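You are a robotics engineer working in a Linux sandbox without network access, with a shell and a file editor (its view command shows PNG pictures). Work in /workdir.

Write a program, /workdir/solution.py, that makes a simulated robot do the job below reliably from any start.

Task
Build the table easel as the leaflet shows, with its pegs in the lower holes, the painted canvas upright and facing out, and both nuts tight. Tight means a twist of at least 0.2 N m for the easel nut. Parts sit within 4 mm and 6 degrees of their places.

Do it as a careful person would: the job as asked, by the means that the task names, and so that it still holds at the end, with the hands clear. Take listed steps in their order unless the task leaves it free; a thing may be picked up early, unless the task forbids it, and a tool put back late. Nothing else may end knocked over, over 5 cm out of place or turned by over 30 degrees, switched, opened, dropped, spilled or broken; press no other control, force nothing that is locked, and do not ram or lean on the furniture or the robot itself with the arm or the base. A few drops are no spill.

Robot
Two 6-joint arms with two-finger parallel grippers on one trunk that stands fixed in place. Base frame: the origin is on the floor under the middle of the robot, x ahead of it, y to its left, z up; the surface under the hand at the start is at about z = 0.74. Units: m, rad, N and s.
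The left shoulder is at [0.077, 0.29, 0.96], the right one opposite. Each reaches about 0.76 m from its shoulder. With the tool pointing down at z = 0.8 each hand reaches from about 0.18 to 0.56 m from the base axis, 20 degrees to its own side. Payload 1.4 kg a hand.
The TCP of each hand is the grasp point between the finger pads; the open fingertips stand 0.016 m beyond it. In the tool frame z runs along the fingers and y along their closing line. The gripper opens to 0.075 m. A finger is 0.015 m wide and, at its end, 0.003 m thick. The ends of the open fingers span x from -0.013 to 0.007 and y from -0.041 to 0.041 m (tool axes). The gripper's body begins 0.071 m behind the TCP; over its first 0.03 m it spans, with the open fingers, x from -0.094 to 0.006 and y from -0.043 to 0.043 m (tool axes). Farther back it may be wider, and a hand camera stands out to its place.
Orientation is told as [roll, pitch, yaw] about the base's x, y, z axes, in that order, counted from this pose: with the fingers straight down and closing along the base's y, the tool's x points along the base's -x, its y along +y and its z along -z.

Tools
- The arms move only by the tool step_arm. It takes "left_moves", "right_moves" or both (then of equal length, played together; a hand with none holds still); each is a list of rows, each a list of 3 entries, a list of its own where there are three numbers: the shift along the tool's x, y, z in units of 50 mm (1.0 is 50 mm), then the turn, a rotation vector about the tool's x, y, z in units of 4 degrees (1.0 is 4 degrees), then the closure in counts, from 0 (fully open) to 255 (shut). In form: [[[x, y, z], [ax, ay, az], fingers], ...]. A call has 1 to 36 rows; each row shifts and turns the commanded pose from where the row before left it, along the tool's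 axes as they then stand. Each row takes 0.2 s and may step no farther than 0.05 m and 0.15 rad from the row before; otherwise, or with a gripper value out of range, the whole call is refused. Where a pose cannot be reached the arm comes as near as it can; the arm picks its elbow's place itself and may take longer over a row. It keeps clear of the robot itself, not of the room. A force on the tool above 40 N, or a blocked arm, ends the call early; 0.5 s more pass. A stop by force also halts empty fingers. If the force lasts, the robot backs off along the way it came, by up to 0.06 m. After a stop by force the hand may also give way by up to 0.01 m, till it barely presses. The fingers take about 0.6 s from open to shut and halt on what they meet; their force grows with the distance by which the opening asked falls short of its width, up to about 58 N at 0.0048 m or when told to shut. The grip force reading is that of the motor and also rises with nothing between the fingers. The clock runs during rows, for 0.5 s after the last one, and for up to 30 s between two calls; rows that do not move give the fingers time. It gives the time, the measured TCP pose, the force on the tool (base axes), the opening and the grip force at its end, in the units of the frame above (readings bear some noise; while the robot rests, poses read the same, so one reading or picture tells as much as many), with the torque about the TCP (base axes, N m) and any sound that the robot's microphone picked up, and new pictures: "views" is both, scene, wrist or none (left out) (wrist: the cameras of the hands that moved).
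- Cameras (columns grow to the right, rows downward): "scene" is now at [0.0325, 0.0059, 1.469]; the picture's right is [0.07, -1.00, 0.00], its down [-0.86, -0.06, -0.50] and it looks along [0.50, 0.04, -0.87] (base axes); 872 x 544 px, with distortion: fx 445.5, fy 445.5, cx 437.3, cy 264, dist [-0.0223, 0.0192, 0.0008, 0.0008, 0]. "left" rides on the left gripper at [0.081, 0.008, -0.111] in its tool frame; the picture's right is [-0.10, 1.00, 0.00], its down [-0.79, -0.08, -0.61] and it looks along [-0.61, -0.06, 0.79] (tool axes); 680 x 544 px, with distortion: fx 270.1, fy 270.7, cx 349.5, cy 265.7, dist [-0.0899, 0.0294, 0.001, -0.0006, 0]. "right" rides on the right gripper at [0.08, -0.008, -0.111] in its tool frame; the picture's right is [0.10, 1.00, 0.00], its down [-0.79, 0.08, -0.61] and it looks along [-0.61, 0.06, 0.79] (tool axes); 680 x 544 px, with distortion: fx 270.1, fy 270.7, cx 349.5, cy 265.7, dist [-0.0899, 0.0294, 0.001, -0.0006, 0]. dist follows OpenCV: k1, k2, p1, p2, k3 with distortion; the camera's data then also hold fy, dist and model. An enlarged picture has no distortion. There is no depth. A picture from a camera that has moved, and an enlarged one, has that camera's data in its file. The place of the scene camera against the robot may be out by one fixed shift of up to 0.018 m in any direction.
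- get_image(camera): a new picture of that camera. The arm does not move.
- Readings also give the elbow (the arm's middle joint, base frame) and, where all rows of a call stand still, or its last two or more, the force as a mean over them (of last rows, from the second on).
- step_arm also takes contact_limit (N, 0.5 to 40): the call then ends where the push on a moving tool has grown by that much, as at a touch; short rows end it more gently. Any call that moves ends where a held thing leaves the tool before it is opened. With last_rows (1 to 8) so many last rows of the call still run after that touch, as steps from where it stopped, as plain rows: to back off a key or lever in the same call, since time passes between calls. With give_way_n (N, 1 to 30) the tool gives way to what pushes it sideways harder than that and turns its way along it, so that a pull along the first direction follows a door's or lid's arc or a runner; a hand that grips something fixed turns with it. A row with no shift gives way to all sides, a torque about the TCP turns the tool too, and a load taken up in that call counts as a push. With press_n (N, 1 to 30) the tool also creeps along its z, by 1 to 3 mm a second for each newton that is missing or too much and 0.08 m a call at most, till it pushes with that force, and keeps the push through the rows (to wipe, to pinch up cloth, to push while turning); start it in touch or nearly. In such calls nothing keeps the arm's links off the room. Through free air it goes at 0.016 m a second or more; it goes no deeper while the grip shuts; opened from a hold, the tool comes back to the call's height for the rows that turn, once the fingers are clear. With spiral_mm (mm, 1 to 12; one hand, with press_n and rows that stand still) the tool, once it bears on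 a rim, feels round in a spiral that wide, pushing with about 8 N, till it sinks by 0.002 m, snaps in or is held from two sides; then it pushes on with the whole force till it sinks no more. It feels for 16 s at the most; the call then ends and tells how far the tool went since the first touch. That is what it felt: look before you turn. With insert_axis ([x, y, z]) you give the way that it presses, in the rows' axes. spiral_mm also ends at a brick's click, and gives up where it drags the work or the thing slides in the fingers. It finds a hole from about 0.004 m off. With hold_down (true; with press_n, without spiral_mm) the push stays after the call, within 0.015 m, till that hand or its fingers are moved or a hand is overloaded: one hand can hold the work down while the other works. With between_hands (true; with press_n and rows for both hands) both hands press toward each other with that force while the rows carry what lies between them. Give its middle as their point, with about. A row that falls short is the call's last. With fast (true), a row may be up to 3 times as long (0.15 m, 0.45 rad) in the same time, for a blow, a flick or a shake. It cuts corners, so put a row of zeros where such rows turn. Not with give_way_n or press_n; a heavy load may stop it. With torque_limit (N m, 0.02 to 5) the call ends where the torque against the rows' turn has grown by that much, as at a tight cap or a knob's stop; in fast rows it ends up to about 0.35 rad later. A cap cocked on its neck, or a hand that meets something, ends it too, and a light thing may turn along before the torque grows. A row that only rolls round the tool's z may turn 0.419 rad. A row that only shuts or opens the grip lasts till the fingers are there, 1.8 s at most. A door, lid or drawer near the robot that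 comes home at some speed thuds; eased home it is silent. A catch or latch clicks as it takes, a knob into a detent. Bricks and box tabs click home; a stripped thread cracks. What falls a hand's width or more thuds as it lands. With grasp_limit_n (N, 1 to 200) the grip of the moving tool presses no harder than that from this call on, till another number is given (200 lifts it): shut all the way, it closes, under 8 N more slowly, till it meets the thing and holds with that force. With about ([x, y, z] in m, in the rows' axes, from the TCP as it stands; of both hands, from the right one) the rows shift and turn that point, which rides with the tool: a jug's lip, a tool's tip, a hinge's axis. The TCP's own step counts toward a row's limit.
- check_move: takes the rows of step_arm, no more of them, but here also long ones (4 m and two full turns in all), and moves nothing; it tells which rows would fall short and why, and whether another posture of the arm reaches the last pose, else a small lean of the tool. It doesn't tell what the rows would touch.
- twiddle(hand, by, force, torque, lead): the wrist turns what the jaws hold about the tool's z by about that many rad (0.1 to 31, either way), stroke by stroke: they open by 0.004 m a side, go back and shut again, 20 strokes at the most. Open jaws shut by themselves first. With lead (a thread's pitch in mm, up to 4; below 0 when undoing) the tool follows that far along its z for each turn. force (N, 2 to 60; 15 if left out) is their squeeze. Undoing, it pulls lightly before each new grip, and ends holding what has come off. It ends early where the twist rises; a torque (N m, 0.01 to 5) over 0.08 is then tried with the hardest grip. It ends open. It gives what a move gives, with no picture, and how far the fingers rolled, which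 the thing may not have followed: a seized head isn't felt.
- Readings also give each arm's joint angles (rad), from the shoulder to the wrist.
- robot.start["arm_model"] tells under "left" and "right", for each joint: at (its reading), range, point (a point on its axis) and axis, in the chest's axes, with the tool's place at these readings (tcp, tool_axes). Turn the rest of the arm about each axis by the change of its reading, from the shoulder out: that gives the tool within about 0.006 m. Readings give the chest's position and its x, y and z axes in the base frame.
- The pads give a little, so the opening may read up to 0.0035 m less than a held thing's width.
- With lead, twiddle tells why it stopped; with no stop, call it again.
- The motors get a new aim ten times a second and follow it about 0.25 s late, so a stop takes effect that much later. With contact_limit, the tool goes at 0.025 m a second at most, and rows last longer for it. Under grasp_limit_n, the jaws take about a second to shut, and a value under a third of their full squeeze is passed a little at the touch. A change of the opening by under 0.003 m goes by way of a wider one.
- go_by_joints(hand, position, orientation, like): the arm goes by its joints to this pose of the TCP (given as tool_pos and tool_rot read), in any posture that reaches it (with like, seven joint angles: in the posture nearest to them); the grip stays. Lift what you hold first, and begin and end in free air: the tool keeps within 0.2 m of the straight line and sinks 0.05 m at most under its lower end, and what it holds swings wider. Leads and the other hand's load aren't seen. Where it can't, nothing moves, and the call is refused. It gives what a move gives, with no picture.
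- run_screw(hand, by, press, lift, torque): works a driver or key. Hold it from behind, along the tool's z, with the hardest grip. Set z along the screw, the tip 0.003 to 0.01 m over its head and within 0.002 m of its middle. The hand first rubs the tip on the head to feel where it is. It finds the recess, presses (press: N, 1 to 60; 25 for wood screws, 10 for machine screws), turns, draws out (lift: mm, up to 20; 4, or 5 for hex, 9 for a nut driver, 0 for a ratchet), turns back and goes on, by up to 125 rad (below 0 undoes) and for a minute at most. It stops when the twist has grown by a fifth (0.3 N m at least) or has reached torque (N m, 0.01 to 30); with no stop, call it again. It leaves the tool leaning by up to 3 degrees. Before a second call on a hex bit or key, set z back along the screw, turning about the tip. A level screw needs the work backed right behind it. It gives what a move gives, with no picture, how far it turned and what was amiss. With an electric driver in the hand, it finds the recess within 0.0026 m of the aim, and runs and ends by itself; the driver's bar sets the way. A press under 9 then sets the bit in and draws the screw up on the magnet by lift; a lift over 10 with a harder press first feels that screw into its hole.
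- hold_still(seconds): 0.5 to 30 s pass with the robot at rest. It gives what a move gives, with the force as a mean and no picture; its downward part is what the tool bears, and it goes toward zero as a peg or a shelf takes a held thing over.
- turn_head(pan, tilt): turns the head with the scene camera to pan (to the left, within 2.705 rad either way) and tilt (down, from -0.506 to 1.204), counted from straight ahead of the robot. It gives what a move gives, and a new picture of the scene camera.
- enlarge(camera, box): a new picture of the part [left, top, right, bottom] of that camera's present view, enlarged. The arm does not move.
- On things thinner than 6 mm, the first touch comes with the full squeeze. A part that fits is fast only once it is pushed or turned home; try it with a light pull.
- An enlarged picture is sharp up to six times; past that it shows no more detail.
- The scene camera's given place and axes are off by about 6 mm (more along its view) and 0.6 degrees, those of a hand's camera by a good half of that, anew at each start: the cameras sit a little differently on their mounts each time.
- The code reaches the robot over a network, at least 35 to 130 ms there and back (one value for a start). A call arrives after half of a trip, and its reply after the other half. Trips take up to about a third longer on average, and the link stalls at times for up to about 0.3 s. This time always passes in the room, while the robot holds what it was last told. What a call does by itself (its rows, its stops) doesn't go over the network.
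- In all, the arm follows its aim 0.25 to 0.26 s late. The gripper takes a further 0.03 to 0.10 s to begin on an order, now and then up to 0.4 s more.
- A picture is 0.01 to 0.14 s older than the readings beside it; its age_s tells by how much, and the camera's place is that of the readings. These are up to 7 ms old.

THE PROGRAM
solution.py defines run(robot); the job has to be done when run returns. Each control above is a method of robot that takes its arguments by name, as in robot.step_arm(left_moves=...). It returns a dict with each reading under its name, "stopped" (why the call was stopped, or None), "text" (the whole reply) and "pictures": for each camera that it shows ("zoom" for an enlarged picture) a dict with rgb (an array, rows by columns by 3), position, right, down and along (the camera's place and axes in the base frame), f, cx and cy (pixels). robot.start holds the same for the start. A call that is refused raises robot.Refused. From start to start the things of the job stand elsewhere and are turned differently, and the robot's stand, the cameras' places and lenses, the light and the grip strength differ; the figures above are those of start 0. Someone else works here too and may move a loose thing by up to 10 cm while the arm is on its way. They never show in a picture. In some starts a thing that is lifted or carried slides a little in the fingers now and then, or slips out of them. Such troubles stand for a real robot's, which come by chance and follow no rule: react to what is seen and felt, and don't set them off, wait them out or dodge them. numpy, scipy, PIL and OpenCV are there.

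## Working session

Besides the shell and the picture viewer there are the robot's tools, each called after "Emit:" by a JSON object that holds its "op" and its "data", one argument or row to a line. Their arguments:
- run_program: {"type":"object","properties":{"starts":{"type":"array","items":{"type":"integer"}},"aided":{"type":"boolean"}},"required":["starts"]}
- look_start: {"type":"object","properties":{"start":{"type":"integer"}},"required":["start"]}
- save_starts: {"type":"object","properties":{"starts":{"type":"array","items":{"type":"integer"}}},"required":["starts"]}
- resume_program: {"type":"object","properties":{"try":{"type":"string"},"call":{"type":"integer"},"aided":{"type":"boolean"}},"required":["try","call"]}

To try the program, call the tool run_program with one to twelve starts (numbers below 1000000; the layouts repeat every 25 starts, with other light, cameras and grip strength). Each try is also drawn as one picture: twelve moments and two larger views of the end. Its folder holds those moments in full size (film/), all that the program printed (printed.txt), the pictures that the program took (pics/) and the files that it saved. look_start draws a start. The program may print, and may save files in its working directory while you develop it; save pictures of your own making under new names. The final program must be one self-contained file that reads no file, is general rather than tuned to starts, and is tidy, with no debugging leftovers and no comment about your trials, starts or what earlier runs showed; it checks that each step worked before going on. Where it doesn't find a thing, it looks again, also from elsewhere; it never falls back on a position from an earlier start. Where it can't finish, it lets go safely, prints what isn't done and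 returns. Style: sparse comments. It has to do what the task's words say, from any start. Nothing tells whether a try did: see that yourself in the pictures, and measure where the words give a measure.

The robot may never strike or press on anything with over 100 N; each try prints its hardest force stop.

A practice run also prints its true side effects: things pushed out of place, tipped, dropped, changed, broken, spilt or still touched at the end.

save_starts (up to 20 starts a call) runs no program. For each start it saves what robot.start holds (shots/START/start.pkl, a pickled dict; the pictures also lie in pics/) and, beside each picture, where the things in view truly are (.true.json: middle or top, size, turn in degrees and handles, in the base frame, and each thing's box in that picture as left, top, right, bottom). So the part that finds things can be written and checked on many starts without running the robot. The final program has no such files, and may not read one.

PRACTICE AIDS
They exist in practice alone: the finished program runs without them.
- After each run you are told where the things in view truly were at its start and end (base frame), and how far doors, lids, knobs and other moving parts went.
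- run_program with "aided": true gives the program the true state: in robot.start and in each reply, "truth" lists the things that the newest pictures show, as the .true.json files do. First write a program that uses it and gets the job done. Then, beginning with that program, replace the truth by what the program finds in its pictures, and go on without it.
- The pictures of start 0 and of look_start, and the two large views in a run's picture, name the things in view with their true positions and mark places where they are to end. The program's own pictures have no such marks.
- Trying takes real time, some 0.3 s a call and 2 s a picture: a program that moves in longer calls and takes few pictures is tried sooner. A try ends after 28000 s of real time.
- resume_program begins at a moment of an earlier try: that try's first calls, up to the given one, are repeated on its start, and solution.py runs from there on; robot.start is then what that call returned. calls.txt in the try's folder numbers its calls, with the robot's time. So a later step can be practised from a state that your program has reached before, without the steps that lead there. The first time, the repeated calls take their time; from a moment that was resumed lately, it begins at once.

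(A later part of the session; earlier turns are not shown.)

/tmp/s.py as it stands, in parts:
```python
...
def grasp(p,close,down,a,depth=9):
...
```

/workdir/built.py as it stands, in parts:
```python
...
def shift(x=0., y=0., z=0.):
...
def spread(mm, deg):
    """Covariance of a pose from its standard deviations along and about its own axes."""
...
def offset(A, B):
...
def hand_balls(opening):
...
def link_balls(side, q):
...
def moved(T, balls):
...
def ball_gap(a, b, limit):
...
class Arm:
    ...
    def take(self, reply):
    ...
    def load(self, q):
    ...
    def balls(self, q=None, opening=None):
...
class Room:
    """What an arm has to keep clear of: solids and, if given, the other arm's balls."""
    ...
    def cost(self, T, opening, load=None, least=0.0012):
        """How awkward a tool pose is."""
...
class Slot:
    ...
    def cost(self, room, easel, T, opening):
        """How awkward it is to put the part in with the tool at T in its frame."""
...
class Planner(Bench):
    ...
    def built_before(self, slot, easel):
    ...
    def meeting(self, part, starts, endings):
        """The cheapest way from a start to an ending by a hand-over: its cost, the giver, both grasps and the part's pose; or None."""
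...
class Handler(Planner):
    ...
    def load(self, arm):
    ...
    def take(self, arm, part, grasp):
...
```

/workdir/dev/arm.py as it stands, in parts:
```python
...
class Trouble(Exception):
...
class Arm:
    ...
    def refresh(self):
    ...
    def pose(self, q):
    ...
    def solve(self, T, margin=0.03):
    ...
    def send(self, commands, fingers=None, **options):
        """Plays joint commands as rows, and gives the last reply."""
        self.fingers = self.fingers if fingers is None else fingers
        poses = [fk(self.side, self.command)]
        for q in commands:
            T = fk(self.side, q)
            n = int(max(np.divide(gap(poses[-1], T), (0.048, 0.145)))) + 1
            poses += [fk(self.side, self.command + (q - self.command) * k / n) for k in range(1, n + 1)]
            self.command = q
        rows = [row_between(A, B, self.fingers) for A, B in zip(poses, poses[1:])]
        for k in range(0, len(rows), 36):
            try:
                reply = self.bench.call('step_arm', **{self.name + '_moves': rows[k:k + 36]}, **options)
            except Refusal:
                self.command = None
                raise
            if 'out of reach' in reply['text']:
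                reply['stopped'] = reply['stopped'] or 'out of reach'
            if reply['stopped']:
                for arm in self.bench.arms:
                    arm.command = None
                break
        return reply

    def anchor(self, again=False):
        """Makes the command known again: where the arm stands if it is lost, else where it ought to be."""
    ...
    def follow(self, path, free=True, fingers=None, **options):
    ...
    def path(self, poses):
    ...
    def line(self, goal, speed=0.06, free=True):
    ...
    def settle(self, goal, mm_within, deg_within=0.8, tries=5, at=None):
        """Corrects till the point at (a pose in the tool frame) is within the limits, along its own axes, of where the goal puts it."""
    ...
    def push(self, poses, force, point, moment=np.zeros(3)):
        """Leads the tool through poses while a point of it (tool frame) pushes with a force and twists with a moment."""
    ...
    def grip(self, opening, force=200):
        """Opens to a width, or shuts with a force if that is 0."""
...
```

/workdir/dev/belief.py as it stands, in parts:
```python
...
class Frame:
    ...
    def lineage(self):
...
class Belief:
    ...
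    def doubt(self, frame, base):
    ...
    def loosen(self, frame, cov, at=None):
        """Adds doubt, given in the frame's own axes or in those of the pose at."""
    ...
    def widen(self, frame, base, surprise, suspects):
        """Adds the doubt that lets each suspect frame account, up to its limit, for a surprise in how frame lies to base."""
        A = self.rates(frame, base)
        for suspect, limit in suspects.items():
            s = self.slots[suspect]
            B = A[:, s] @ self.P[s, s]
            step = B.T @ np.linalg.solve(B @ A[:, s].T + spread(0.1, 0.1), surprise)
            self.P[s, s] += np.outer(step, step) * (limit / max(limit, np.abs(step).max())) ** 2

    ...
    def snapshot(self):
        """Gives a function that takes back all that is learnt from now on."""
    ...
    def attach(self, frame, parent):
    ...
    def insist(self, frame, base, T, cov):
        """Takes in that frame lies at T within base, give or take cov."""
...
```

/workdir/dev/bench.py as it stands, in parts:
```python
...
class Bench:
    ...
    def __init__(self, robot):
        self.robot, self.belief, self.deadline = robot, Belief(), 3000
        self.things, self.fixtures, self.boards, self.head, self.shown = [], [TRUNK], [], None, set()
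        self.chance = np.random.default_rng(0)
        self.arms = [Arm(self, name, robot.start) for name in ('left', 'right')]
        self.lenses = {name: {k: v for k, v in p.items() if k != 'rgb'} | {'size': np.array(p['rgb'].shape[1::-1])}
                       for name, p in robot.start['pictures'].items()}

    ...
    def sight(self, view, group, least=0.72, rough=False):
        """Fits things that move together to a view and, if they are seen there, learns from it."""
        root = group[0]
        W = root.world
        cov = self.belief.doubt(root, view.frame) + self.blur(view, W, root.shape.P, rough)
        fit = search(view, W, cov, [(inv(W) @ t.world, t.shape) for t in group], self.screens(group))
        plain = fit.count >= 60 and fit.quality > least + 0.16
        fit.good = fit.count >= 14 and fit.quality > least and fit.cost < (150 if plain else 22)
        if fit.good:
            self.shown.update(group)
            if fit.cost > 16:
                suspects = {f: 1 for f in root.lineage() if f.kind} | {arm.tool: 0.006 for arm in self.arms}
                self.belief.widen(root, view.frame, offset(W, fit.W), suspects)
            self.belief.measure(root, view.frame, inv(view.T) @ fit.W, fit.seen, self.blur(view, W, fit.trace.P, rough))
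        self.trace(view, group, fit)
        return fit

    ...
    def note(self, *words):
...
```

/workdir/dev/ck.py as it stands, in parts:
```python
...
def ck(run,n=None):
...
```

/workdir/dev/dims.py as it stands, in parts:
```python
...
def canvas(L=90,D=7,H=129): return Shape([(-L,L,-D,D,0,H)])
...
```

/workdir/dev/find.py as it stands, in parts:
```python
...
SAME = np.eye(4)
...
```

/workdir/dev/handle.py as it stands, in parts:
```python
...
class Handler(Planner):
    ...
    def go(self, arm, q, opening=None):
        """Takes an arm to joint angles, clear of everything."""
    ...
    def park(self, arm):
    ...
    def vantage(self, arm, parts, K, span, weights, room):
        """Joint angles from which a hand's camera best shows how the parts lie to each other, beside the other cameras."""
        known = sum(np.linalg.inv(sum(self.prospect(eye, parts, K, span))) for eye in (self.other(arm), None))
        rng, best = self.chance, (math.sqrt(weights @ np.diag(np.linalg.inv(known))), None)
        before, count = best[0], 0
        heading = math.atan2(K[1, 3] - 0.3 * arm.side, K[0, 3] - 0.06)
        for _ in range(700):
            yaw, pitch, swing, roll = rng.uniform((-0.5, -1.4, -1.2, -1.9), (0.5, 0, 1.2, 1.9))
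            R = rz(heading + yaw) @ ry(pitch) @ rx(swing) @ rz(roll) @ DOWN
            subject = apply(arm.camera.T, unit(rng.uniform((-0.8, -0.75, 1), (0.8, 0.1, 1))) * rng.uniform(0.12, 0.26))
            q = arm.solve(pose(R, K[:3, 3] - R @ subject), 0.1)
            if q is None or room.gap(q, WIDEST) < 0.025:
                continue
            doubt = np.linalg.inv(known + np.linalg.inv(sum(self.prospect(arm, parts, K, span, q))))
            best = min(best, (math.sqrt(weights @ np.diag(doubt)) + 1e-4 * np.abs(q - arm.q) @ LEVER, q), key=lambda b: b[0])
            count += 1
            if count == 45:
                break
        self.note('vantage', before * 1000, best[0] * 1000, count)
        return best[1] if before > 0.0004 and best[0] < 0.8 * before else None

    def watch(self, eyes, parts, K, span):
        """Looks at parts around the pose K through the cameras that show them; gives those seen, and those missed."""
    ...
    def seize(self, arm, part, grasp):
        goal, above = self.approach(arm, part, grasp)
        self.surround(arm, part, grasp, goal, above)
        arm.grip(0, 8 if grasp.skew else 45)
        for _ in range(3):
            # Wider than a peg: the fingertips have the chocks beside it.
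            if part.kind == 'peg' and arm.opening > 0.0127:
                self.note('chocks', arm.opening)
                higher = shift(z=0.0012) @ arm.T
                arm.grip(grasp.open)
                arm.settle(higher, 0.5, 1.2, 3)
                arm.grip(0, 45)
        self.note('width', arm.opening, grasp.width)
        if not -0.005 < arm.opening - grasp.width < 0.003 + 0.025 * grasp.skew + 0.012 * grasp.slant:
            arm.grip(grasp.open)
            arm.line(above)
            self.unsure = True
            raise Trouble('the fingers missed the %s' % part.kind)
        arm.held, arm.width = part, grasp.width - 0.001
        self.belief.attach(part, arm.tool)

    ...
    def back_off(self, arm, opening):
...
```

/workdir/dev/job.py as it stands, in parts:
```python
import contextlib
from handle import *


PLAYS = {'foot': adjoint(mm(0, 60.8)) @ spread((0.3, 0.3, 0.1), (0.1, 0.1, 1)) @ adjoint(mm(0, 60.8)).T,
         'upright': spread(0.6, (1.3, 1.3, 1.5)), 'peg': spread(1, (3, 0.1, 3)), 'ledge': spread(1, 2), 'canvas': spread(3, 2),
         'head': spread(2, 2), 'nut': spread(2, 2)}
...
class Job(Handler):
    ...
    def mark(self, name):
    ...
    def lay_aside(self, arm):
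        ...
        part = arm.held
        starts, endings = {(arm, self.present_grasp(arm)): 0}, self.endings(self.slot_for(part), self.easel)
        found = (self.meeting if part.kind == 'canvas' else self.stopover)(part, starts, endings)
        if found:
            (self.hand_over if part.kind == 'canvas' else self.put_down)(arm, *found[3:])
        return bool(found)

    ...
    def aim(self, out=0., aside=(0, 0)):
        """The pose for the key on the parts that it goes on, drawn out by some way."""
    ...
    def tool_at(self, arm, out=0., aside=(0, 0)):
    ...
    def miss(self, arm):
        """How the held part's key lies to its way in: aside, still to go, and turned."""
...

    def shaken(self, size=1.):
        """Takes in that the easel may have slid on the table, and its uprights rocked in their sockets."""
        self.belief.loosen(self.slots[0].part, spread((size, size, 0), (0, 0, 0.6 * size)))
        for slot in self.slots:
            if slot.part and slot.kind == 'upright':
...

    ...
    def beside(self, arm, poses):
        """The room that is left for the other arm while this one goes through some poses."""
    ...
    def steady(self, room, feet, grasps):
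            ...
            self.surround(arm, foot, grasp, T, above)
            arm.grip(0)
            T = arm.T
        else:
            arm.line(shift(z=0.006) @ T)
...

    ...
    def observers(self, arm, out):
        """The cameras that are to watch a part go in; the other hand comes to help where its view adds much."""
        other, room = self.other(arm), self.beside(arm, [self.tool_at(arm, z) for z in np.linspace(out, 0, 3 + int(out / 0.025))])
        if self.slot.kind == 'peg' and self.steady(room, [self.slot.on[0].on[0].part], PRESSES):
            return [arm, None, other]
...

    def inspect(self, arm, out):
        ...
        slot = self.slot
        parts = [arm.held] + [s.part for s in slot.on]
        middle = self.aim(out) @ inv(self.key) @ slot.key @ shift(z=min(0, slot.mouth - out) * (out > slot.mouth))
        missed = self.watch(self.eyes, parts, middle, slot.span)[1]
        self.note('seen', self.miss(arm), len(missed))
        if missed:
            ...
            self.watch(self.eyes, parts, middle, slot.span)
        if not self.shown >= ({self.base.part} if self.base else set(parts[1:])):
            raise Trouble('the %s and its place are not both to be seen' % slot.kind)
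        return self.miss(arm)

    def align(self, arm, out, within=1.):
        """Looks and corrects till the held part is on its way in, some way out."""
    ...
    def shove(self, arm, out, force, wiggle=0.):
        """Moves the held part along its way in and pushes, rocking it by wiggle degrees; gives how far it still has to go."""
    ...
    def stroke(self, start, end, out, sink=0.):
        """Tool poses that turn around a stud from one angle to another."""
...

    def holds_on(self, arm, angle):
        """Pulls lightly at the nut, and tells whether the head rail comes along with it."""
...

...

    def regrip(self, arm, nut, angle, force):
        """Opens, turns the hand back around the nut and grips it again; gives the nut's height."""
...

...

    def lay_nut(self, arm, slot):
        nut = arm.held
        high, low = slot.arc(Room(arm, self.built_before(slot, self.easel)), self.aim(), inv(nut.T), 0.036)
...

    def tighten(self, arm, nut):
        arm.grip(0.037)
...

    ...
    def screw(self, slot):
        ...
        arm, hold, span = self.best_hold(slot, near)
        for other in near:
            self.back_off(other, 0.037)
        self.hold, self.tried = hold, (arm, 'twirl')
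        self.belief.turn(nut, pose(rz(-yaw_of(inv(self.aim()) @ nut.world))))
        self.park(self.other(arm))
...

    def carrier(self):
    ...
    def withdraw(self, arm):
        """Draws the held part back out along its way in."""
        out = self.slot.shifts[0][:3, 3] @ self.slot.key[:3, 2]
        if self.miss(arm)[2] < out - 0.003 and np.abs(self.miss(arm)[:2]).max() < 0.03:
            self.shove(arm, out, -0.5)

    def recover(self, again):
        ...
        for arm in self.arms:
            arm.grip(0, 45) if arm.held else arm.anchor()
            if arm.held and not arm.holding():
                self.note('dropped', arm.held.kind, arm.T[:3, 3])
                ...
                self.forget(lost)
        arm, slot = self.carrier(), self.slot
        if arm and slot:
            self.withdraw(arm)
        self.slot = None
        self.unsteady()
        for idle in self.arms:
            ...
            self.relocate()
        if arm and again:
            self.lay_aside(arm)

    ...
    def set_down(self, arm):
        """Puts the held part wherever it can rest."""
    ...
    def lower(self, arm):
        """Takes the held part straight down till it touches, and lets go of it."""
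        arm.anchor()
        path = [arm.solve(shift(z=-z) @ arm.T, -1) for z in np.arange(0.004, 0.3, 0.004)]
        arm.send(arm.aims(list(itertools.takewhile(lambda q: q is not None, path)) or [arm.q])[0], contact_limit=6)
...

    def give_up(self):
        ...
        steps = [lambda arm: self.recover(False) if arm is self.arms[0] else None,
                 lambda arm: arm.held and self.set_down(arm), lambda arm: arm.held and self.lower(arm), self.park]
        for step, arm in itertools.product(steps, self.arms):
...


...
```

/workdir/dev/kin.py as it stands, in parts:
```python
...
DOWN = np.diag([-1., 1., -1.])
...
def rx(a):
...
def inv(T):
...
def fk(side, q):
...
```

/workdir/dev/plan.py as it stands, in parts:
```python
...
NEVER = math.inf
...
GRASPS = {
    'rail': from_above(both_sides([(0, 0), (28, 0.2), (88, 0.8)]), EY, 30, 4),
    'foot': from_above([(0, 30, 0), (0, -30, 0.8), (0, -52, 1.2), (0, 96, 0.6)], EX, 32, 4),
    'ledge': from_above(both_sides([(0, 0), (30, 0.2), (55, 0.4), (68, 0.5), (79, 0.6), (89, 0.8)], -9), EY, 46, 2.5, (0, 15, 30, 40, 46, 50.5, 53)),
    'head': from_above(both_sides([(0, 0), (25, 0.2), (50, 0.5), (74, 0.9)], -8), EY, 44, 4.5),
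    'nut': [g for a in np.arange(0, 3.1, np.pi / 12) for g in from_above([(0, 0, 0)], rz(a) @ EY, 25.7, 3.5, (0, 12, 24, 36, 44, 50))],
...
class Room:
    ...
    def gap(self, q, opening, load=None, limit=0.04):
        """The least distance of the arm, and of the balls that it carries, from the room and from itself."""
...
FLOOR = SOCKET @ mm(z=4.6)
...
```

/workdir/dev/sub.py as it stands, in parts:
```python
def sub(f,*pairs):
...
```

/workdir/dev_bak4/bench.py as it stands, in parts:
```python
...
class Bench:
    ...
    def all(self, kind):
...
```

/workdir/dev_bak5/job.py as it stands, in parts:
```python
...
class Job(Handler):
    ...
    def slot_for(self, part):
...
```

View /workdir/pics/s.png

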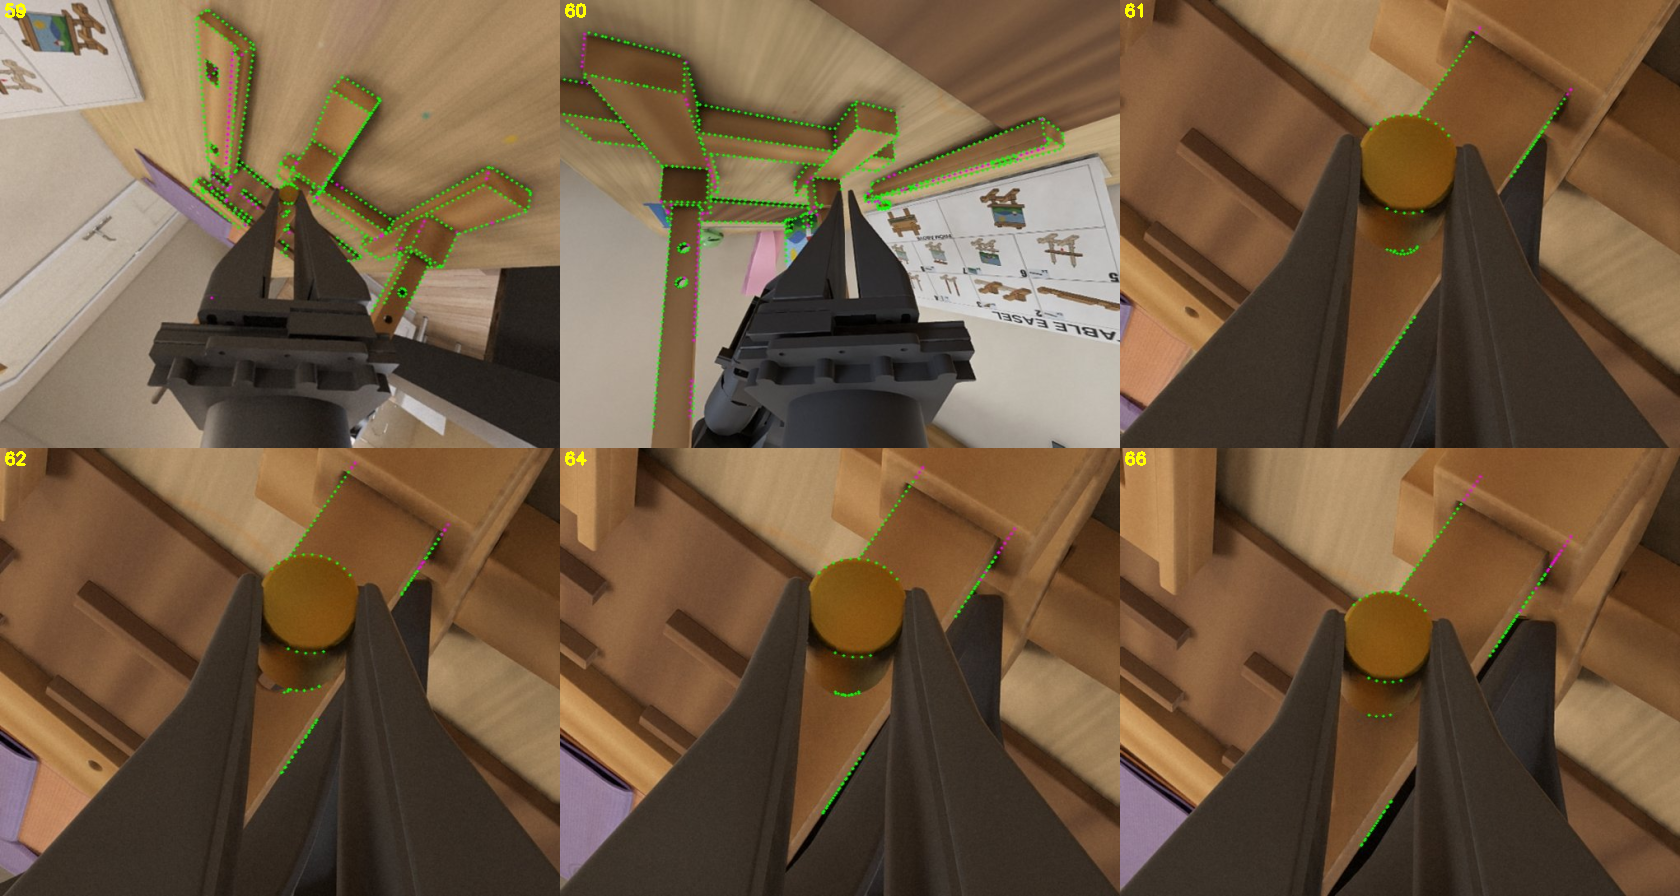

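```bash
cd /workdir/dev; cat > t1.py <<'E'
from ck import *
for st,n in (('122',590),('122',597),('122',850),('108',697)):
    j=ck('042_start'+st,n);a,b=j.arms
    rb=lambda a:np.vstack([moved(fk(a.side,a.read),hand_balls(a.opening)),link_balls(a.side,a.read)])
    A,B=rb(a),rb(b);D=cdist(A[:,:3],B[:,:3])-A[:,3:]-B[:,3];i,k=np.unravel_index(D.argmin(),D.shape)
    print(st,n,'true',ball_gap(a.balls(),b.balls(),.2),'read',D.min(),i,k,len(A),A[i],B[k])
E
python t1.py; cd ../runs; sed -n '/MARK done canvas/,$p' 042_start106/log.txt | cut -c1-130 | sed -n '/holds head/,$p' | head -75
```

```text
122 590 true 0.00015725290938024827 read -0.003958621503430938 155 151 175 [0.3473 0.0518 1.0837 0.017 ] [0.338  0.0329 1.0844 0.008 ]
122 597 true 0.005556684628743036 read 0.001969285779770333 155 150 175 [0.3355 0.0615 1.1099 0.017 ] [0.3236 0.0387 1.118  0.008 ]
122 850 true -0.010511474934976998 read -0.0006389084531140676 155 174 175 [0.2769 0.0688 1.1312 0.017 ] [0.2778 0.05   1.1844 0.04  ]
108 697 true -0.009045927936593378 read -0.012398614483364798 103 143 175 [0.3956 0.1185 1.0588 0.0105] [0.3932 0.1117 1.0658 0.012 ]
800 1315s MARK holds head 11:38:18 cpu 117 rss 277
803 1324s feel 0.5 [-0.5 -0.1 0.1|0.1 1.0 -0.0]
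804 1324s vantage 81.25 6.409 9
808 1335s MARK over head 11:38:50 cpu 119 rss 277
811 1336s seen [-0.1 0.4 22.8|0.1 0.4 0.6] 0
815 1341s settle [0.2 -0.0 24.4|-0.1 0.1 -0.0]
816 1342s peck [2.9 -0.9 21.0|-0.1 -1.0 0.0]
817 1346s shove 15.2 1.2 0.7 [1.7 0.3 21.2|-0.2 -0.5 -0.2] [-1.9  3.3  0.1]
823 1352s settle [0.8 0.2 21.5|0.2 -0.0 0.1]
824 1354s peck [2.3 -1.1 21.5|-0.4 -0.7 0.1]
825 1358s shove 15.2 1.2 0.7 [3.3 1.3 20.5|0.1 -1.1 0.2] [-0.7  2.2  0.3]
830 1363s settle [-0.2 -0.6 25.5|-0.2 -0.1 0.0]
831 1364s peck [0.6 -2.1 20.9|-0.5 -0.8 0.0]
832 1368s shove 15.2 1.2 0.7 [0.7 -1.5 20.8|-0.1 -0.7 -0.1] [-1.9  2.5 -0.5]
835 1369s seen [-0.6 -0.9 22.5|0.6 -0.1 0.2] 0
840 1375s settle [0.6 -2.9 26.5|-0.4 -0.2 -0.1]
841 1377s peck [3.1 -3.5 20.4|-0.6 -0.8 -0.1]
842 1380s shove 15.2 1.2 0.7 [1.8 -0.0 21.0|-0.3 -0.8 -0.0] [-2.2  2.1 -0.3]
847 1386s settle [1.2 1.0 24.1|-0.0 -0.0 0.0]
848 1387s peck [3.6 -1.0 20.6|-0.4 -0.9 0.1]
849 1391s shove 15.2 1.2 0.7 [2.8 1.5 20.7|-0.1 -0.9 0.1] [-2.3  2.2 -0.8]
855 1397s settle [-0.8 0.2 24.5|0.0 -0.0 0.1]
856 1398s peck [0.5 -2.1 20.4|-0.5 -1.1 0.3]
857 1402s shove 15.2 1.2 0.7 [1.6 -2.0 20.7|-0.3 -0.7 -0.0] [-1.4  2.1  0. ]
860 1403s seen [0.9 -0.8 22.5|0.4 0.0 0.4] 0
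860 1403s settle [0.9 -0.8 22.5|0.4 0.0 0.4]
861 1405s peck [2.8 -4.7 21.0|-0.7 -0.6 -0.1]
862 1409s shove 15.2 1.2 0.7 [1.2 -1.8 20.5|-0.5 -0.4 -0.2] [-1.5  2.9 -0.1]
864 1411s settle [-0.8 1.6 23.9|0.2 0.1 -0.0]
865 1412s peck [2.7 -2.1 20.8|-0.6 -0.8 -0.1]
866 1416s shove 15.2 1.2 0.7 [2.1 -0.5 20.4|-0.5 -0.7 -0.1] [-2.2  3.2 -0.2]
873 1423s settle [-0.1 -2.3 24.9|-0.4 -0.1 0.0]
874 1425s peck [4.0 -0.9 20.0|-0.1 -1.7 0.3]
875 1428s shove 15.2 1.2 0.7 [1.0 -1.8 19.9|-0.1 -0.8 -0.1] [-2.3  2.1 -1.5]
878 1429s seen [3.6 1.9 24.2|0.2 -0.5 0.2] 0
882 1432s seen [1.0 0.9 23.4|0.0 -0.0 0.3] 0
886 1434s seen [-0.3 -2.1 26.4|-0.4 -0.3 0.0] 0
890 1437s seen [0.2 -0.2 25.5|0.1 -0.1 -0.0] 0
895 1442s settle [0.7 2.2 21.6|0.4 0.1 0.0]
896 1444s peck [6.9 0.2 20.7|-0.3 -1.7 0.4]
897 1448s shove 15.2 1.2 0.7 [2.3 1.2 20.3|0.0 -0.8 0.1] [-2.3  1.3 -0.5]
903 1454s settle [-2.7 -0.5 23.8|0.0 0.0 -0.2]
904 1455s peck [2.8 -1.6 20.3|-0.4 -1.6 -0.0]
905 1459s shove 15.2 1.2 0.7 [1.5 -2.8 20.6|-0.4 -0.8 -0.0] [-2.2  2.6 -0.4]
908 1462s settle [1.1 -1.7 24.2|-0.1 -0.0 0.1]
909 1463s peck [2.6 -3.1 19.8|-0.3 -0.6 0.0]
910 1467s shove 15.2 1.2 0.7 [1.6 -1.1 20.1|-0.5 -0.7 -0.0] [-1.9  2.3 -1.1]
910 1467s TROUBLE the head does not go in
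910 1467s MARK trouble 11:42:19 cpu 121 rss 277
913 1470s shove 40 -0.5 0 [3.4 -2.3 49.2|-1.0 -0.9 0.3] [-0.3  0.2 -1.7]
917 1480s relocate True [ 0.4519 -0.009   0.74  ] 0.2669
917 1480s MARK recovered 11:42:37 cpu 121 rss 277
920 1483s feel 0.5 [-0.1 -0.0 -0.1|-0.0 0.8 -0.0]
921 1483s vantage 81.25 6.902 16
924 1493s MARK over head 11:42:56 cpu 123 rss 277
927 1494s seen [-7.2 -4.2 24.4|0.3 0.1 -1.8] 0
931 1497s seen [-0.8 -0.4 21.0|0.2 0.1 -0.2] 0
936 1502s settle [0.0 -0.8 24.9|-0.1 -0.0 -0.1]
937 1504s peck [0.8 -2.2 20.6|-0.3 -0.7 -0.1]
938 1508s shove 15.2 1.2 0.7 [0.4 0.2 20.1|-0.1 -0.7 -0.1] [-2.9  2.8 -0.1]
944 1514s settle [-0.1 -0.8 25.5|-0.1 -0.0 -0.1]
945 1516s peck [-0.1 0.2 20.0|-0.5 -0.2 -0.0]
946 1519s shove 15.2 1.2 0.7 [0.7 -1.0 20.6|-0.5 -0.4 -0.3] [-2.9  1.9 -0.4]
953 1526s settle [0.2 -1.8 22.7|0.1 0.0 -0.0]
954 1528s peck [1.2 -0.6 20.2|-0.5 -0.8 -0.0]
955 1531s shove 15.2 1.2 0.7 [1.1 -0.1 20.4|-0.2 -0.8 -0.2] [-2.4  3.5 -0.8]
958 1532s seen [0.3 -0.2 21.2|0.8 0.6 0.8] 0
963 1538s settle [0.4 -0.1 23.1|0.2 -0.0 0.1]
964 1540s peck [-0.8 -2.8 20.5|-0.1 -0.2 -0.1]
965 1543s shove 15.2 1.2 0.7 [1.4 -1.0 19.8|-0.4 -0.5 0.0] [-2.5  3.   0.7]
970 1548s settle [0.8 -2.0 28.7|-0.7 -0.2 -0.2]
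971 1550s peck [2.1 -0.4 20.4|-0.3 -0.4 -0.0]
972 1554s shove 15.2 1.2 0.7 [3.5 -0.3 19.7|-0.2 -0.7 0.0] [-1.7  2.8  0.5]
979 1561s settle [-2.0 -0.8 24.0|-0.0 -0.1 -0.1]
980 1563s peck [-0.0 -1.4 20.3|-0.5 -0.7 0.0]
```

```bash
cd /workdir/runs; sed -n '/MARK done ledge/,$p' 042_start111/log.txt | cut -c1-170 | head -24;  awk '$1>=376 && $1<=600' 042_start100/log.txt | cut -c1-200 | grep -v "MARK trouble\|MARK recov"| head -50; grep -h "site" 042_start1*/log.txt
```

```text
496 775s MARK done ledge 11:13:07 cpu 65 rss 227
509 808s take canvas [1.1 2.2 0.9|-0.3 -0.0 0.1]
510 810s drawn right 36 [1.6 -60.2 -0.0|0.0 0.0 -13.7] [2.8 6.8 0.8|-1.4 0.3 -0.1]
514 814s board [5.4 -66.6 -0.0|0.0 -0.0 -12.4]
522 823s found [] missing ['nut']
529 843s take canvas [0.4 -0.0 -0.4|0.1 -0.3 -0.2]
530 846s drawn right 29 [-1.5 44.2 -0.0|0.0 0.0 -8.0] [-2.9 -7.4 -2.2|1.4 -0.5 -0.4]
534 850s board [11.8 -15.7 -0.0|0.0 -0.0 -22.3]
543 863s found [] missing ['nut']
543 863s fetch meeting right 7.58 inf [0.2605 0.1505 0.8603]
558 890s take canvas [-1.0 -0.4 -0.6|-0.0 -0.0 -0.1]
560 892s width 0.0144 0.014
561 896s leant 7 3.5 0.5 0.014 [-4.5 -3.6 -1.3|0.6 -0.6 -0.5]
564 900s width 0.0134 0.014
565 900s feel 0.5 [-1.4 0.4 1.7|0.6 1.7 0.7]
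569 917s feel 0.5 [0.2 0.3 -0.9|-0.1 5.1 -0.2]
584 940s take canvas [-0.2 0.2 -0.8|-0.0 -0.2 -0.1]
586 942s width 0.013 0.014
591 946s feel 3 [6.2 0.0 9.6|0.1 -8.3 0.2]
594 959s MARK holds canvas 11:17:05 cpu 82 rss 284
594 959s TROUBLE a move of the left arm is out of reach
594 959s MARK trouble 11:17:05 cpu 82 rss 284
597 961s relocate True [0.5085 0.1103 0.7401] 0.4403
597 961s MARK recovered 11:17:08 cpu 82 rss 284
376 613s MARK done peg 11:14:18 cpu 64 rss 281
376 613s fetch peg right 0.8136 7 [ 0.     -0.0229  0.0114] [ 0.      0.6691 -0.7431]
389 642s take peg [0.9 -0.5 -0.4|0.2 0.1 -0.0]
391 645s chocks 0.0157
399 653s chocks 0.0158
406 660s width 0.0117 0.013
408 662s feel 0.5 [-1.1 0.0 0.2|-0.0 -0.3 0.0]
408 662s MARK holds peg 11:15:13 cpu 66 rss 281
411 670s feel 0.5 [-0.3 -0.0 0.5|0.0 -0.1 -0.0]
412 670s steady left 0.6158 [0.0067 0.0724 0.0321] [-0.3536 -0.6124 -0.7071]
420 687s presses [-2.1 -0.1 -2.1|-0.0 0.0 0.1] [-2.4  1.8 13.2] 0.0045
420 687s MARK over peg 11:15:50 cpu 67 rss 281
423 689s seen [-1.1 0.1 15.5|-0.1 0.1 -0.1] 0
427 691s seen [-0.1 0.5 15.5|-0.2 0.2 0.2] 0
429 694s settle [0.1 0.4 16.4|0.0 -0.1 -0.0]
430 696s peck [0.5 -0.4 10.9|-0.2 -0.5 -0.2]
431 699s shove 7.5 2.5 0.7 [-1.2 0.1 1.5|0.7 0.8 0.1] [-0.6  0.3 -0.7]
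432 699s seen [-0.7 0.3 0.8|0.7 2.7 -1.1] 0
433 701s shove -1 0.5 0 [-0.6 0.6 -1.5|0.2 0.3 -0.1] [ 1.9  1.2 -0.2]
434 701s seen [0.2 0.4 -0.8|0.2 -1.2 0.1] 0
435 702s shove 0 0 0 [-0.2 -0.1 0.1|0.1 -0.1 0.1] [-2.1 -1.   0. ]
439 706s placed [-0.4 0.0 -0.7|-0.1 -0.8 -1.0]
442 710s MARK done peg 11:16:31 cpu 68 rss 281
442 710s drag ledge left 3 [ 0.4689  0.1736 -0.866 ] [0.6049 0.5046 0.7691] [0.5749 0.5216 0.7691]
457 746s dragged [ 4.9071 -2.905   1.9916] [ 1.6 -0.9  3.5]
472 762s found [('ledge', array([0.5973, 0.5943, 0.7516]))] missing []
472 762s MARK aside 11:17:53 cpu 76 rss 281
472 762s drag ledge left 3 [ 0.4674  0.1775 -0.866 ] [0.6007 0.5081 0.769 ] [0.5707 0.5251 0.769 ]
484 790s dragged [ 4.0215 -2.8183  2.3806] [ 1.7 -1.5  4.9]
499 805s found [] missing ['ledge']
499 805s MARK aside 11:19:04 cpu 85 rss 281
505 805s found [] missing ['ledge']
510 824s found [('ledge', array([0.5913, 0.5948, 0.7567]))] missing []
510 824s aside ledge left 3.858 0 [0.5277 0.6    0.74  ] 0.09271
514 835s TROUBLE a part is not where it was
515 835s relocate True [0.4291 0.1111 0.7402] 0.4267
524 848s found [] missing ['ledge']
530 848s found [] missing ['ledge']
535 867s found [('ledge', array([0.591 , 0.5951, 0.7567]))] missing []
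535 867s aside ledge left 3.831 0 [0.5074 0.6009 0.74  ] 0.09162
539 878s TROUBLE the ledge lies otherwise than it seemed
540 878s relocate True [0.4291 0.1109 0.7402] 0.4266
540 878s aside ledge left 4.218 0 [0.5643 0.6011 0.74  ] 0.1448
544 883s TROUBLE a part is not where it was
545 883s relocate True [0.429  0.1111 0.7402] 0.4263
554 897s found [] missing ['ledge']
560 897s found [] missing ['ledge']
565 915s found [] missing ['ledge']
573 938s found [] missing ['ledge']
577 947s found [] missing ['ledge']
32 73s site [0.43 0.11 0.74] 0.4363
48 114s site [0.43 0.05 0.74] 0.3491
33 79s site [0.43 0.1  0.74] 0.4363
32 74s site [ 0.45 -0.01  0.74] 0.2618
33 72s site [0.43 0.05 0.74] 0.3491
33 71s site [0.49 0.07 0.74] 0.4363
48 109s site [0.51 0.11 0.74] 0.4363
32 74s site [0.44 0.15 0.74] 0.5236
33 72s site [ 0.43 -0.01  0.74] 0.1745
32 75s site [0.51 0.14 0.74] 0.5236
48 106s site [0.43 0.04 0.74] 0.2618
38 86s site [ 0.42 -0.01  0.74] 0.1745
```

```bash
cd /workdir/dev; cat > e1.py <<'E'
from sub import sub
sub('belief.py',
'''        """Adds the doubt that lets each suspect frame account, up to its limit, for a surprise in how frame lies to base."""''',
'''        """Adds the doubt that lets each suspect frame account, up to its limits, for a surprise in how frame lies to base."""''',
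'''            self.P[s, s] += np.outer(step, step) * (limit / max(limit, np.abs(step).max())) ** 2''',
'''            step *= np.minimum(1, np.divide(limit, np.abs(step).max() + 1e-9))
            self.P[s, s] += np.outer(step, step)''')
sub('bench.py',
'''TRUNK = ''','''FREEDOM = {'rail': (1, 1, 0, 0, 0, 1), 'foot': 0, 'upright': (0, 0, 0, 0.015, 0.015, 0.015)}
TRUNK = ''',
'''        self.chance = np.random.default_rng(0)
''','''        self.chance, self.slots = np.random.default_rng(0), []
''',
'''                suspects = {f: 1 for f in root.lineage() if f.kind} | {arm.tool: 0.006 for arm in self.arms}
''','''                built, suspects = [s.part for s in self.slots], {arm.tool: 0.006 for arm in self.arms}
                suspects |= {f: FREEDOM.get(f.kind, 1) if f in built else 1 for f in root.lineage() if f.kind}
''')
sub('arm.py',
'''            T = fk(self.side, q)
            n = int(max(np.divide(gap(poses[-1], T), (0.048, 0.145)))) + 1
            poses += [fk(self.side, self.command + (q - self.command) * k / n) for k in range(1, n + 1)]
            self.command = q
''','''            for n in itertools.count(1):
                more = [fk(self.side, self.command + (q - self.command) * k / n) for k in range(1, n + 1)]
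                if all(np.less(gap(A, B), (0.049, 0.147)).all() for A, B in zip(poses[-1:] + more, more)):
                    break
            poses, self.command = poses + more, q
''','import contextlib\n','import contextlib\nimport itertools\n')
sub('handle.py',
'for _ in range(700):','for _ in range(1800):',
'''        arm.grip(0, 8 if grasp.skew else 45)
''','''        arm.grip(0, 8 if grasp.skew else 200 if part.kind == 'canvas' else 45)
''',
'''        arm.grip(0, 45)
        self.note('width', arm.opening, grasp.width)
        canvas.T''','''        arm.grip(0)
        self.note('width', arm.opening, grasp.width)
        canvas.T''')
sub('job.py',
'''TRIES = ''','''FIRST_TURN = 1.4
TRIES = ''',
'''        found = (self.meeting if part.kind == 'canvas' else self.stopover)(part, starts, endings)
''','''        found = (self.meeting if part.kind == 'canvas' else self.stopover)(part, starts, endings)
        if part.kind == 'canvas' and not found:
            found = self.meeting(part, starts, {(self.other(arm), grasp): 3 * grasp.cost for grasp in GRASPS['canvas']})
''',
'''    def shaken(self, size=1.):
        """Takes in that the easel may have slid on the table, and its uprights rocked in their sockets."""
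''','''    def confine(self):
        """Holds the belief about the uprights within the play of their sockets."""
        T, play = FLOOR @ mm(z=0.7) @ pose(rx(-0.012)), PLAYS['upright']
        for upright, foot in [(s.part, s.on[0].part) for s in self.slots[3:5] if s.part]:
            beyond = (np.abs(offset(T, inv(foot.world) @ upright.world)) > 2.2 * np.sqrt(np.diag(play))).any()
            if beyond or (np.diag(self.belief.doubt(upright, foot)) > 1.3 * np.diag(play)).any():
                self.note('confine', offset(T, inv(foot.world) @ upright.world), np.sqrt(np.diag(self.belief.doubt(upright, foot))))
                self.belief.loosen(upright, beyond * play)
                self.belief.insist(upright, foot, T, play)

    def shaken(self, size=1.):
        """Takes in that the easel may have slid on the table, and its uprights rocked in their sockets."""
        self.confine()
''',
'''        other, room = self.other(arm), self.beside(arm, [self.tool_at(arm, z) for z in np.linspace(out, 0, 3 + int(out / 0.025))])
''','''        poses, self.hold = [self.tool_at(arm, z) for z in np.linspace(out, 0, 3 + int(out / 0.025))], inv(arm.held.T)
        other, room = self.other(arm), self.beside(arm, poses + self.stroke(0, -FIRST_TURN, out) * (self.slot.kind == 'nut'))
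''',
'''        parts = [arm.held] + [s.part for s in slot.on]
        middle = self.aim(out) @ inv(self.key) @ slot.key @ shift(z=min(0, slot.mouth - out) * (out > slot.mouth))
        missed = self.watch(self.eyes, parts, middle, slot.span)[1]
''','''        bases, feet = [s.part for s in slot.on], [slot.on[0].on[0].part] if slot.kind == 'peg' else []
        parts = [arm.held] + feet + bases
        middle = self.aim(out) @ inv(self.key) @ slot.key @ shift(z=min(0, slot.mouth - out) * (out > slot.mouth))
        missed = self.watch(self.eyes, parts, middle, slot.span)[1] - set(feet)
''',
'''        if not self.shown >= ({self.base.part} if self.base else set(parts[1:])):
''','''        self.confine()
        if not self.shown >= ({self.base.part} if self.base else set(bases)):
''')
s=open('job.py').read()
a,b=s.index('    def holds_on('),s.index('    def regrip(')
s=s[:a]+'''    def holds_on(self, arm):
        """Pulls lightly at the nut, and tells whether the head rail's end comes along with it."""
        nut, head, upright = arm.held, self.slots[9].part, self.slot.on[0].part
        angle, low = self.angle(arm), min(self.miss(arm)[2], self.slot.mouth)
        for pull in (0.0055, 0.0075, 0.0095):
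            arm.line(self.stroke(angle, angle, low + pull)[0], 0.015, False)
            if self.miss(arm)[2] > low + 0.0035:
                break
        undo, heights = self.belief.snapshot(), []
        for eye in filter(None, self.eyes):
            upright.T = upright.T @ mm(z=2)
            self.belief.loosen(upright, spread((0.3, 0.3, 3), 0.4))
            self.belief.loosen(head, spread((0.7, 0.7, 0.1), (1.2, 1.6, 0.6)), self.aim())
            if self.watch([eye], [nut, head], nut.world, 0.08)[0] == {nut, head}:
                heights.append((inv(head.world) @ nut.world)[2, 3] - head.shape.high[2])
            undo()
            eye.refresh()
        self.note('pulled', pull, self.miss(arm), np.array(heights) * 1000)
        return bool(heights) and np.mean(heights) < self.slot.mouth + 0.0008

    def leave_nut(self, arm):
        """Lets a nut that holds on its stud sink back, and opens the fingers."""
        nut, angle = arm.held, self.angle(arm)
        arm.push(self.stroke(angle, angle, self.slot.mouth - 0.0008) * 4, -1.5 * self.aim()[:3, 2], nut.T[:3, 3])
        self.belief.attach(nut, self.slot.on[0].part)
        arm.held, self.threaded = None, nut
        arm.grip(0.037)

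    def lay_nut(self, arm, slot):
        """Sets the nut on its stud and turns it, till a light pull shows that the thread has taken."""
        nut, mouth, room = arm.held, slot.mouth, Room(arm, self.built_before(slot, self.easel))
        self.belief.attach(self.slots[9].part, slot.on[0].part)
        for aside in 0.6 * TRIES[1:]:
            arm.line(self.tool_at(arm, mouth + 0.005), 0.03)
            self.shaken(0.7)
            self.align(arm, mouth + 0.005, 0.9)
            self.hold = inv(nut.T)
            free = [room.cost(T, 0.036) < NEVER for T in self.stroke(0, -FIRST_TURN, mouth)]
            span = max(0.4, FIRST_TURN * (free + [False]).index(False) / len(free) - 0.05)
            arm.settle(self.tool_at(arm, mouth + 0.002, aside), (0.4, 0.4, 1.5), 0.5, 4, nut.T)
            arm.line(self.tool_at(arm, mouth - 0.001, aside), 0.015, False)
            out = self.shove(arm, mouth - 0.0005, 1.5)
            if out < mouth - 0.003:
                continue
            arm.push(self.stroke(0, -span, out, 0.0005), -1.5 * self.aim()[:3, 2], nut.T[:3, 3])
            if self.holds_on(arm):
                self.leave_nut(arm)
                return self.mark('started')
            arm.follow(arm.path(self.stroke(-span, 0, mouth + 0.005)))
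        raise Trouble('the nut does not take the thread')

'''+s[b:]
a,b=s.index('    def lay_nut(self, arm, slot):\n        nut = arm.held'),s.index('    def tighten(')
s=s[:a]+s[b:]
open('job.py','w').write(s)
sub('job.py',
'''        for other in near:
            self.back_off(other, 0.037)
''','''        for other in near:
            self.park(self.other(other))
            self.back_off(other, 0.037)
''',
'''        out = self.slot.shifts[0][:3, 3] @ self.slot.key[:3, 2]
        if self.miss(arm)[2] < out - 0.003 and np.abs(self.miss(arm)[:2]).max() < 0.03:
            self.shove(arm, out, -0.5)
''','''        out, miss = self.slot.shifts[0][:3, 3] @ self.slot.key[:3, 2], self.miss(arm)
        if miss[2] > out - 0.003 or np.abs(miss[:2]).max() > 0.03:
            return
        if self.slot.kind != 'nut':
            self.shove(arm, out, -0.5)
        elif miss[2] < self.slot.mouth + 0.005 and self.holds_on(arm):
            self.leave_nut(arm)
        else:
            arm.line(shift(*self.aim()[:3, 2] * 0.015) @ arm.T)

    def reaches(self, arm):
        """Whether the held part can go in as it lies in the fingers."""
        slot = self.slot_for(arm.held)
        return all(arm.solve(self.easel @ slot.T @ s @ inv(arm.held.T), 0) is not None for s in slot.shifts + [SAME])
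''',
'''        """Draws the held part back out along its way in."""''','''        """Draws the held part back out along its way in; a nut that has taken its thread stays."""''',
'''            arm.grip(0, 45) if arm.held else arm.anchor()
''','''            arm.grip(0, 200 if arm.held.kind == 'canvas' else 45) if arm.held else arm.anchor()
''',
'''        arm, slot = self.carrier(), self.slot
        if arm and slot:
            self.withdraw(arm)
        self.slot = None
''','''        if (arm := self.carrier()) and self.slot:
            if not self.pressing:
                with contextlib.suppress(Trouble):
                    self.park(self.other(arm))
            self.withdraw(arm)
        arm, self.slot = self.carrier(), None
''',
'''        if arm and again:
''','''        if arm and (again or not self.reaches(arm)):
''',
'''        """Takes the held part straight down till it touches, and lets go of it."""
        arm.anchor()
''','''        """Takes the held part straight down onto the table, till it touches, and lets go of it."""
        if arm.held.middle[0] < self.edge + 0.08:
            with contextlib.suppress(Trouble):
                self.go(arm, arm.solve(pose(DOWN, (0.42, 0.3 * arm.side, 1.02))))
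        arm.anchor()
''',
'''lambda arm: arm.held and self.set_down(arm),''','''lambda arm: arm.held and not self.slot and self.set_down(arm),''')
E
python e1.py; cat mock.py ck.py; ls ../runs/042_start102/pics | sed -n '400,410p'
```

```text
from plan import *
from truth import *
import pickle
np.set_printoptions(precision=3,suppress=True,linewidth=170)
class R0:
    def __init__(s,n):s.start=pickle.load(open(f'/workdir/shots/{n}/start.pkl','rb'))
def mock(n,cls=Planner):
    b=cls(R0(n))
    for a in b.arms:
        a.base.T=np.eye(4);a.read=ik(a.side,pose(rz(1.22*a.side)@DOWN,(.13,.56*a.side,.98)));a.refresh()
    F=true_frames(true_things(n))
    if not [f for f in F if f.kind=='canvas board']:F.append(Frame([f for f in F if f.kind=='canvas'][0].T@inv(mm(0,118,6)),None,'canvas board'))
    for k in('upright board','canvas board'):b.boards.append(b.add(k,[f for f in F if f.kind==k][0].T,spread(1,1)));b.boards[-1].T[2,3]=TABLE
    for f in F:
        if 'board' not in f.kind:
            T=f.T.copy()
            if f.kind=='peg':T=pose(T[:3,:3],f.middle-T[:3,:3]@f.shape.centre)
            t=b.add(f.kind,T,spread(1,1))
            if f.kind in('rail','foot','ledge','head','nut') and f.tilt>.7:
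                c=t.middle;R0_=rz(yaw_of(T));best=None
                for a in np.radians(np.arange(0,360,10)):
                    R=rot(np.array([math.cos(a),math.sin(a),0])*math.radians(f.tilt))@R0_;W=pose(R,c-R@t.shape.centre)
                    g=clearance(moved(W,SKIN[f.kind]),[x.solid for x in b.boards])
                    if best is None or g>best[0]:best=(g,W)
                t.T=shift(z=max(0,-best[0]-.0007))@best[1]
    b.edge=min(b.boards[1].T[0,3]-.15,b.boards[0].T[0,3]-.15)-.04
    b.table=Chart.__new__(Chart);b.table.level=TABLE;X=b.table.place(np.indices(Chart.SIZE).transpose(1,2,0))
    b.clear=(X[...,0]>b.edge)&(X[...,1]<b.boards[0].T[1,3]+.2)&(X[...,1]>b.boards[1].T[1,3]-.3)
    x,y=(b.boards[0].T+b.boards[1].T)[:2,3]*500;b.fixtures.append((SAME,Shape([(x+325,x+500,y-170,y+170,740,1030)])))
    b.board_home=b.boards[1].world.copy()
    return b
def draw(b,name='',extra=()):
    im=np.full(Chart.SIZE+(3,),255,np.uint8);im[~b.clear]=200
    for T,s in b.fixtures[1:]:im[cover(T,s.points)]=(170,220,170)
    for t in b.things:
        for h in t.shape.hulls:im[cover(t.world,h)]={'nut':(0,200,255),'canvas':(255,0,0),'peg':(0,200,255),'rail':(0,0,220),'head':(0,150,0),'ledge':(200,0,200),'foot':(40,90,160)}.get(t.kind,(120,120,120) if 'board' in t.kind and h[:,2].max()<.007 else (60,60,60))
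    for W,s in extra:cv2.drawContours(im,cv2.findContours(cover(W,s.points).astype(np.uint8),0,1)[0],-1,(0,0,0),1)
    for s in (1,-1):
        for r in (.6,.7):cv2.circle(im,(int((.3*s+.76)/.002),int((.06-.12)/.002)),int(r/.002),(0,0,0),1)
    im=np.ascontiguousarray(im[::-1,::-1][50:-40,70:-80]);cv2.putText(im,str(name),(5,30),0,1,(0,0,0),2);return im
def sheet(ims,cols,f=.6):
    ims=ims+[ims[0]*0]*(-len(ims)%cols)
    cv2.imwrite('/workdir/pics/s.png',cv2.resize(np.vstack([np.hstack(ims[k:k+cols]) for k in range(0,len(ims),cols)]),None,fx=f,fy=f,interpolation=cv2.INTER_AREA))
from mock import *
from harness import *
import glob,re
def cks(run):return sorted(int(re.findall(r'ck_(\d+)',f)[0]) for f in glob.glob(f'/workdir/runs/{run}/ck_*.pkl'))
def ck(run,n=None):
    n=cks(run)[-1] if n is None else max(k for k in cks(run) if k<=n)
    j=pickle.load(open(f'/workdir/runs/{run}/ck_{n}.pkl','rb'));refresh(j);j.note=lambda *w,**k:print(*map(fmt,w));return j
def show(j,name,extra=()):
    im=draw(j,name,[(j.easel,SITE)]+list(extra))
    for a in j.arms:
        for b in a.balls()[::3]:
            cv2.circle(im,(int(679-(b[1]+.76)/.002-0.5+10),int(419-50-(b[0]-.12)/.002)),max(1,int(b[3]/.002)),(90,200,90),1)
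    return im
1455_zoom.png
1458_zoom.json
1458_zoom.png
1459_zoom.json
1459_zoom.png
145_left.json
145_left.png
1462_zoom.json
1462_zoom.png
1463_zoom.json
1463_zoom.png
```

```bash
cd /workdir/dev; cat > rp.py <<'E'
from ck import *
from PIL import Image
def reply(run,n):
    t=open(f'/workdir/runs/{run}/replies.txt').read()
    while f'--- {n} ' not in t:n-=1
    r={}
    for l in t.split(f'--- {n} ')[1].split('\n---')[0].split('\n')[1:]:
        if ': ' in l:
            k,v=l.split(': ',1)
            try:r[k]=json.loads(v)
            except Exception:pass
    return r
def pic(run,n):
    f=glob.glob(f'/workdir/runs/{run}/pics/{n:03d}_*.json')[0];d=json.load(open(f));d['rgb']=np.array(Image.open(f[:-4]+'png').convert('RGB'));return d
def at(j,run,a,b):
    t=open(f'/workdir/runs/{run}/replies.txt').read()
    for n in range(a+1,b+1):
        if f'--- {n} ' in t:
            for arm in j.arms:arm.command=None;arm.take(reply(run,n))
E
cat > t1.py <<'E'
from rp import *
os.makedirs('/tmp/w',exist_ok=True);os.chdir('/tmp/w')
for run,c,n,pics in (('042_start102',861,875,(876,878)),('042_start102',861,867,(868,869)),('042_start102',861,917,(918,920)),('042_start122',815,838,(839,841)),('042_start122',571,583,(584,586)),('042_start120',595,608,(609,611)),('042_start120',595,596,(597,599))):
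    j=ck(run,c);arm=j.carrier();j.belief.attach(j.slots[9].part,j.slot.on[0].part);j.hold=inv(arm.held.T)
    at(j,run,c,n)
    def call(control,**k):return {'pictures':{'zoom':pic(run,pics[k['camera']!=arm.name])}}
    j.call=call;arm.line=lambda *a:None
    print(run,n,j.holds_on(arm))
E
python t1.py 2>&1 | tail -60
```

```text
Traceback (most recent call last):
  File "/workdir/dev/t1.py", line 8, in <module>
    print(run,n,j.holds_on(arm))
                ~~~~~~~~~~^^^^^
  File "/workdir/dev/job.py", line 429, in holds_on
    if self.watch([eye], [nut, head], nut.world, 0.08)[0] == {nut, head}:
       ~~~~~~~~~~^^^^^^^^^^^^^^^^^^^^^^^^^^^^^^^^^^^^^
  File "/workdir/dev/handle.py", line 107, in watch
    for part, fit in zip(shown, self.look(eye, [[p] for p in shown], K[:3, 3], span)):
                                ~~~~~~~~~^^^^^^^^^^^^^^^^^^^^^^^^^^^^^^^^^^^^^^^^^^^
  File "/workdir/dev/handle.py", line 62, in look
    view = self.shoot(arm, at, self.zoom(arm, (arm.camera if arm else self.head).world, at, span))
  File "/workdir/dev/bench.py", line 47, in shoot
    return View(self.enlarged(name, x[:2] / x[2], zoom), eye)
                ~~~~~~~~~~~~~^^^^^^^^^^^^^^^^^^^^^^^^^^
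  File "/workdir/dev/bench.py", line 54, in enlarged
    return self.call('enlarge', camera=name, box=[int(k) for k in np.r_[u - half, u + half]])['pictures']['zoom']
           ~~~~~~~~~^^^^^^^^^^^^^^^^^^^^^^^^^^^^^^^^^^^^^^^^^^^^^^^^^^^^^^^^^^^^^^^^^^^^^^^^^
  File "/workdir/dev/t1.py", line 6, in call
    def call(control,**k):return {'pictures':{'zoom':pic(run,pics[k['camera']!=arm.name])}}
                                                     ~~~^^^^^^^^^^^^^^^^^^^^^^^^^^^^^^^^^
  File "/workdir/dev/rp.py", line 14, in pic
    f=glob.glob(f'/workdir/runs/{run}/pics/{n:03d}_*.json')[0];d=json.load(open(f));d['rgb']=np.array(Image.open(f[:-4]+'png').convert('RGB'));return d
      ~~~~~~~~~~~~~~~~~~~~~~~~~~~~~~~~~~~~~~~~~~~~~~~~~~~~~^^^
IndexError: list index out of range
```

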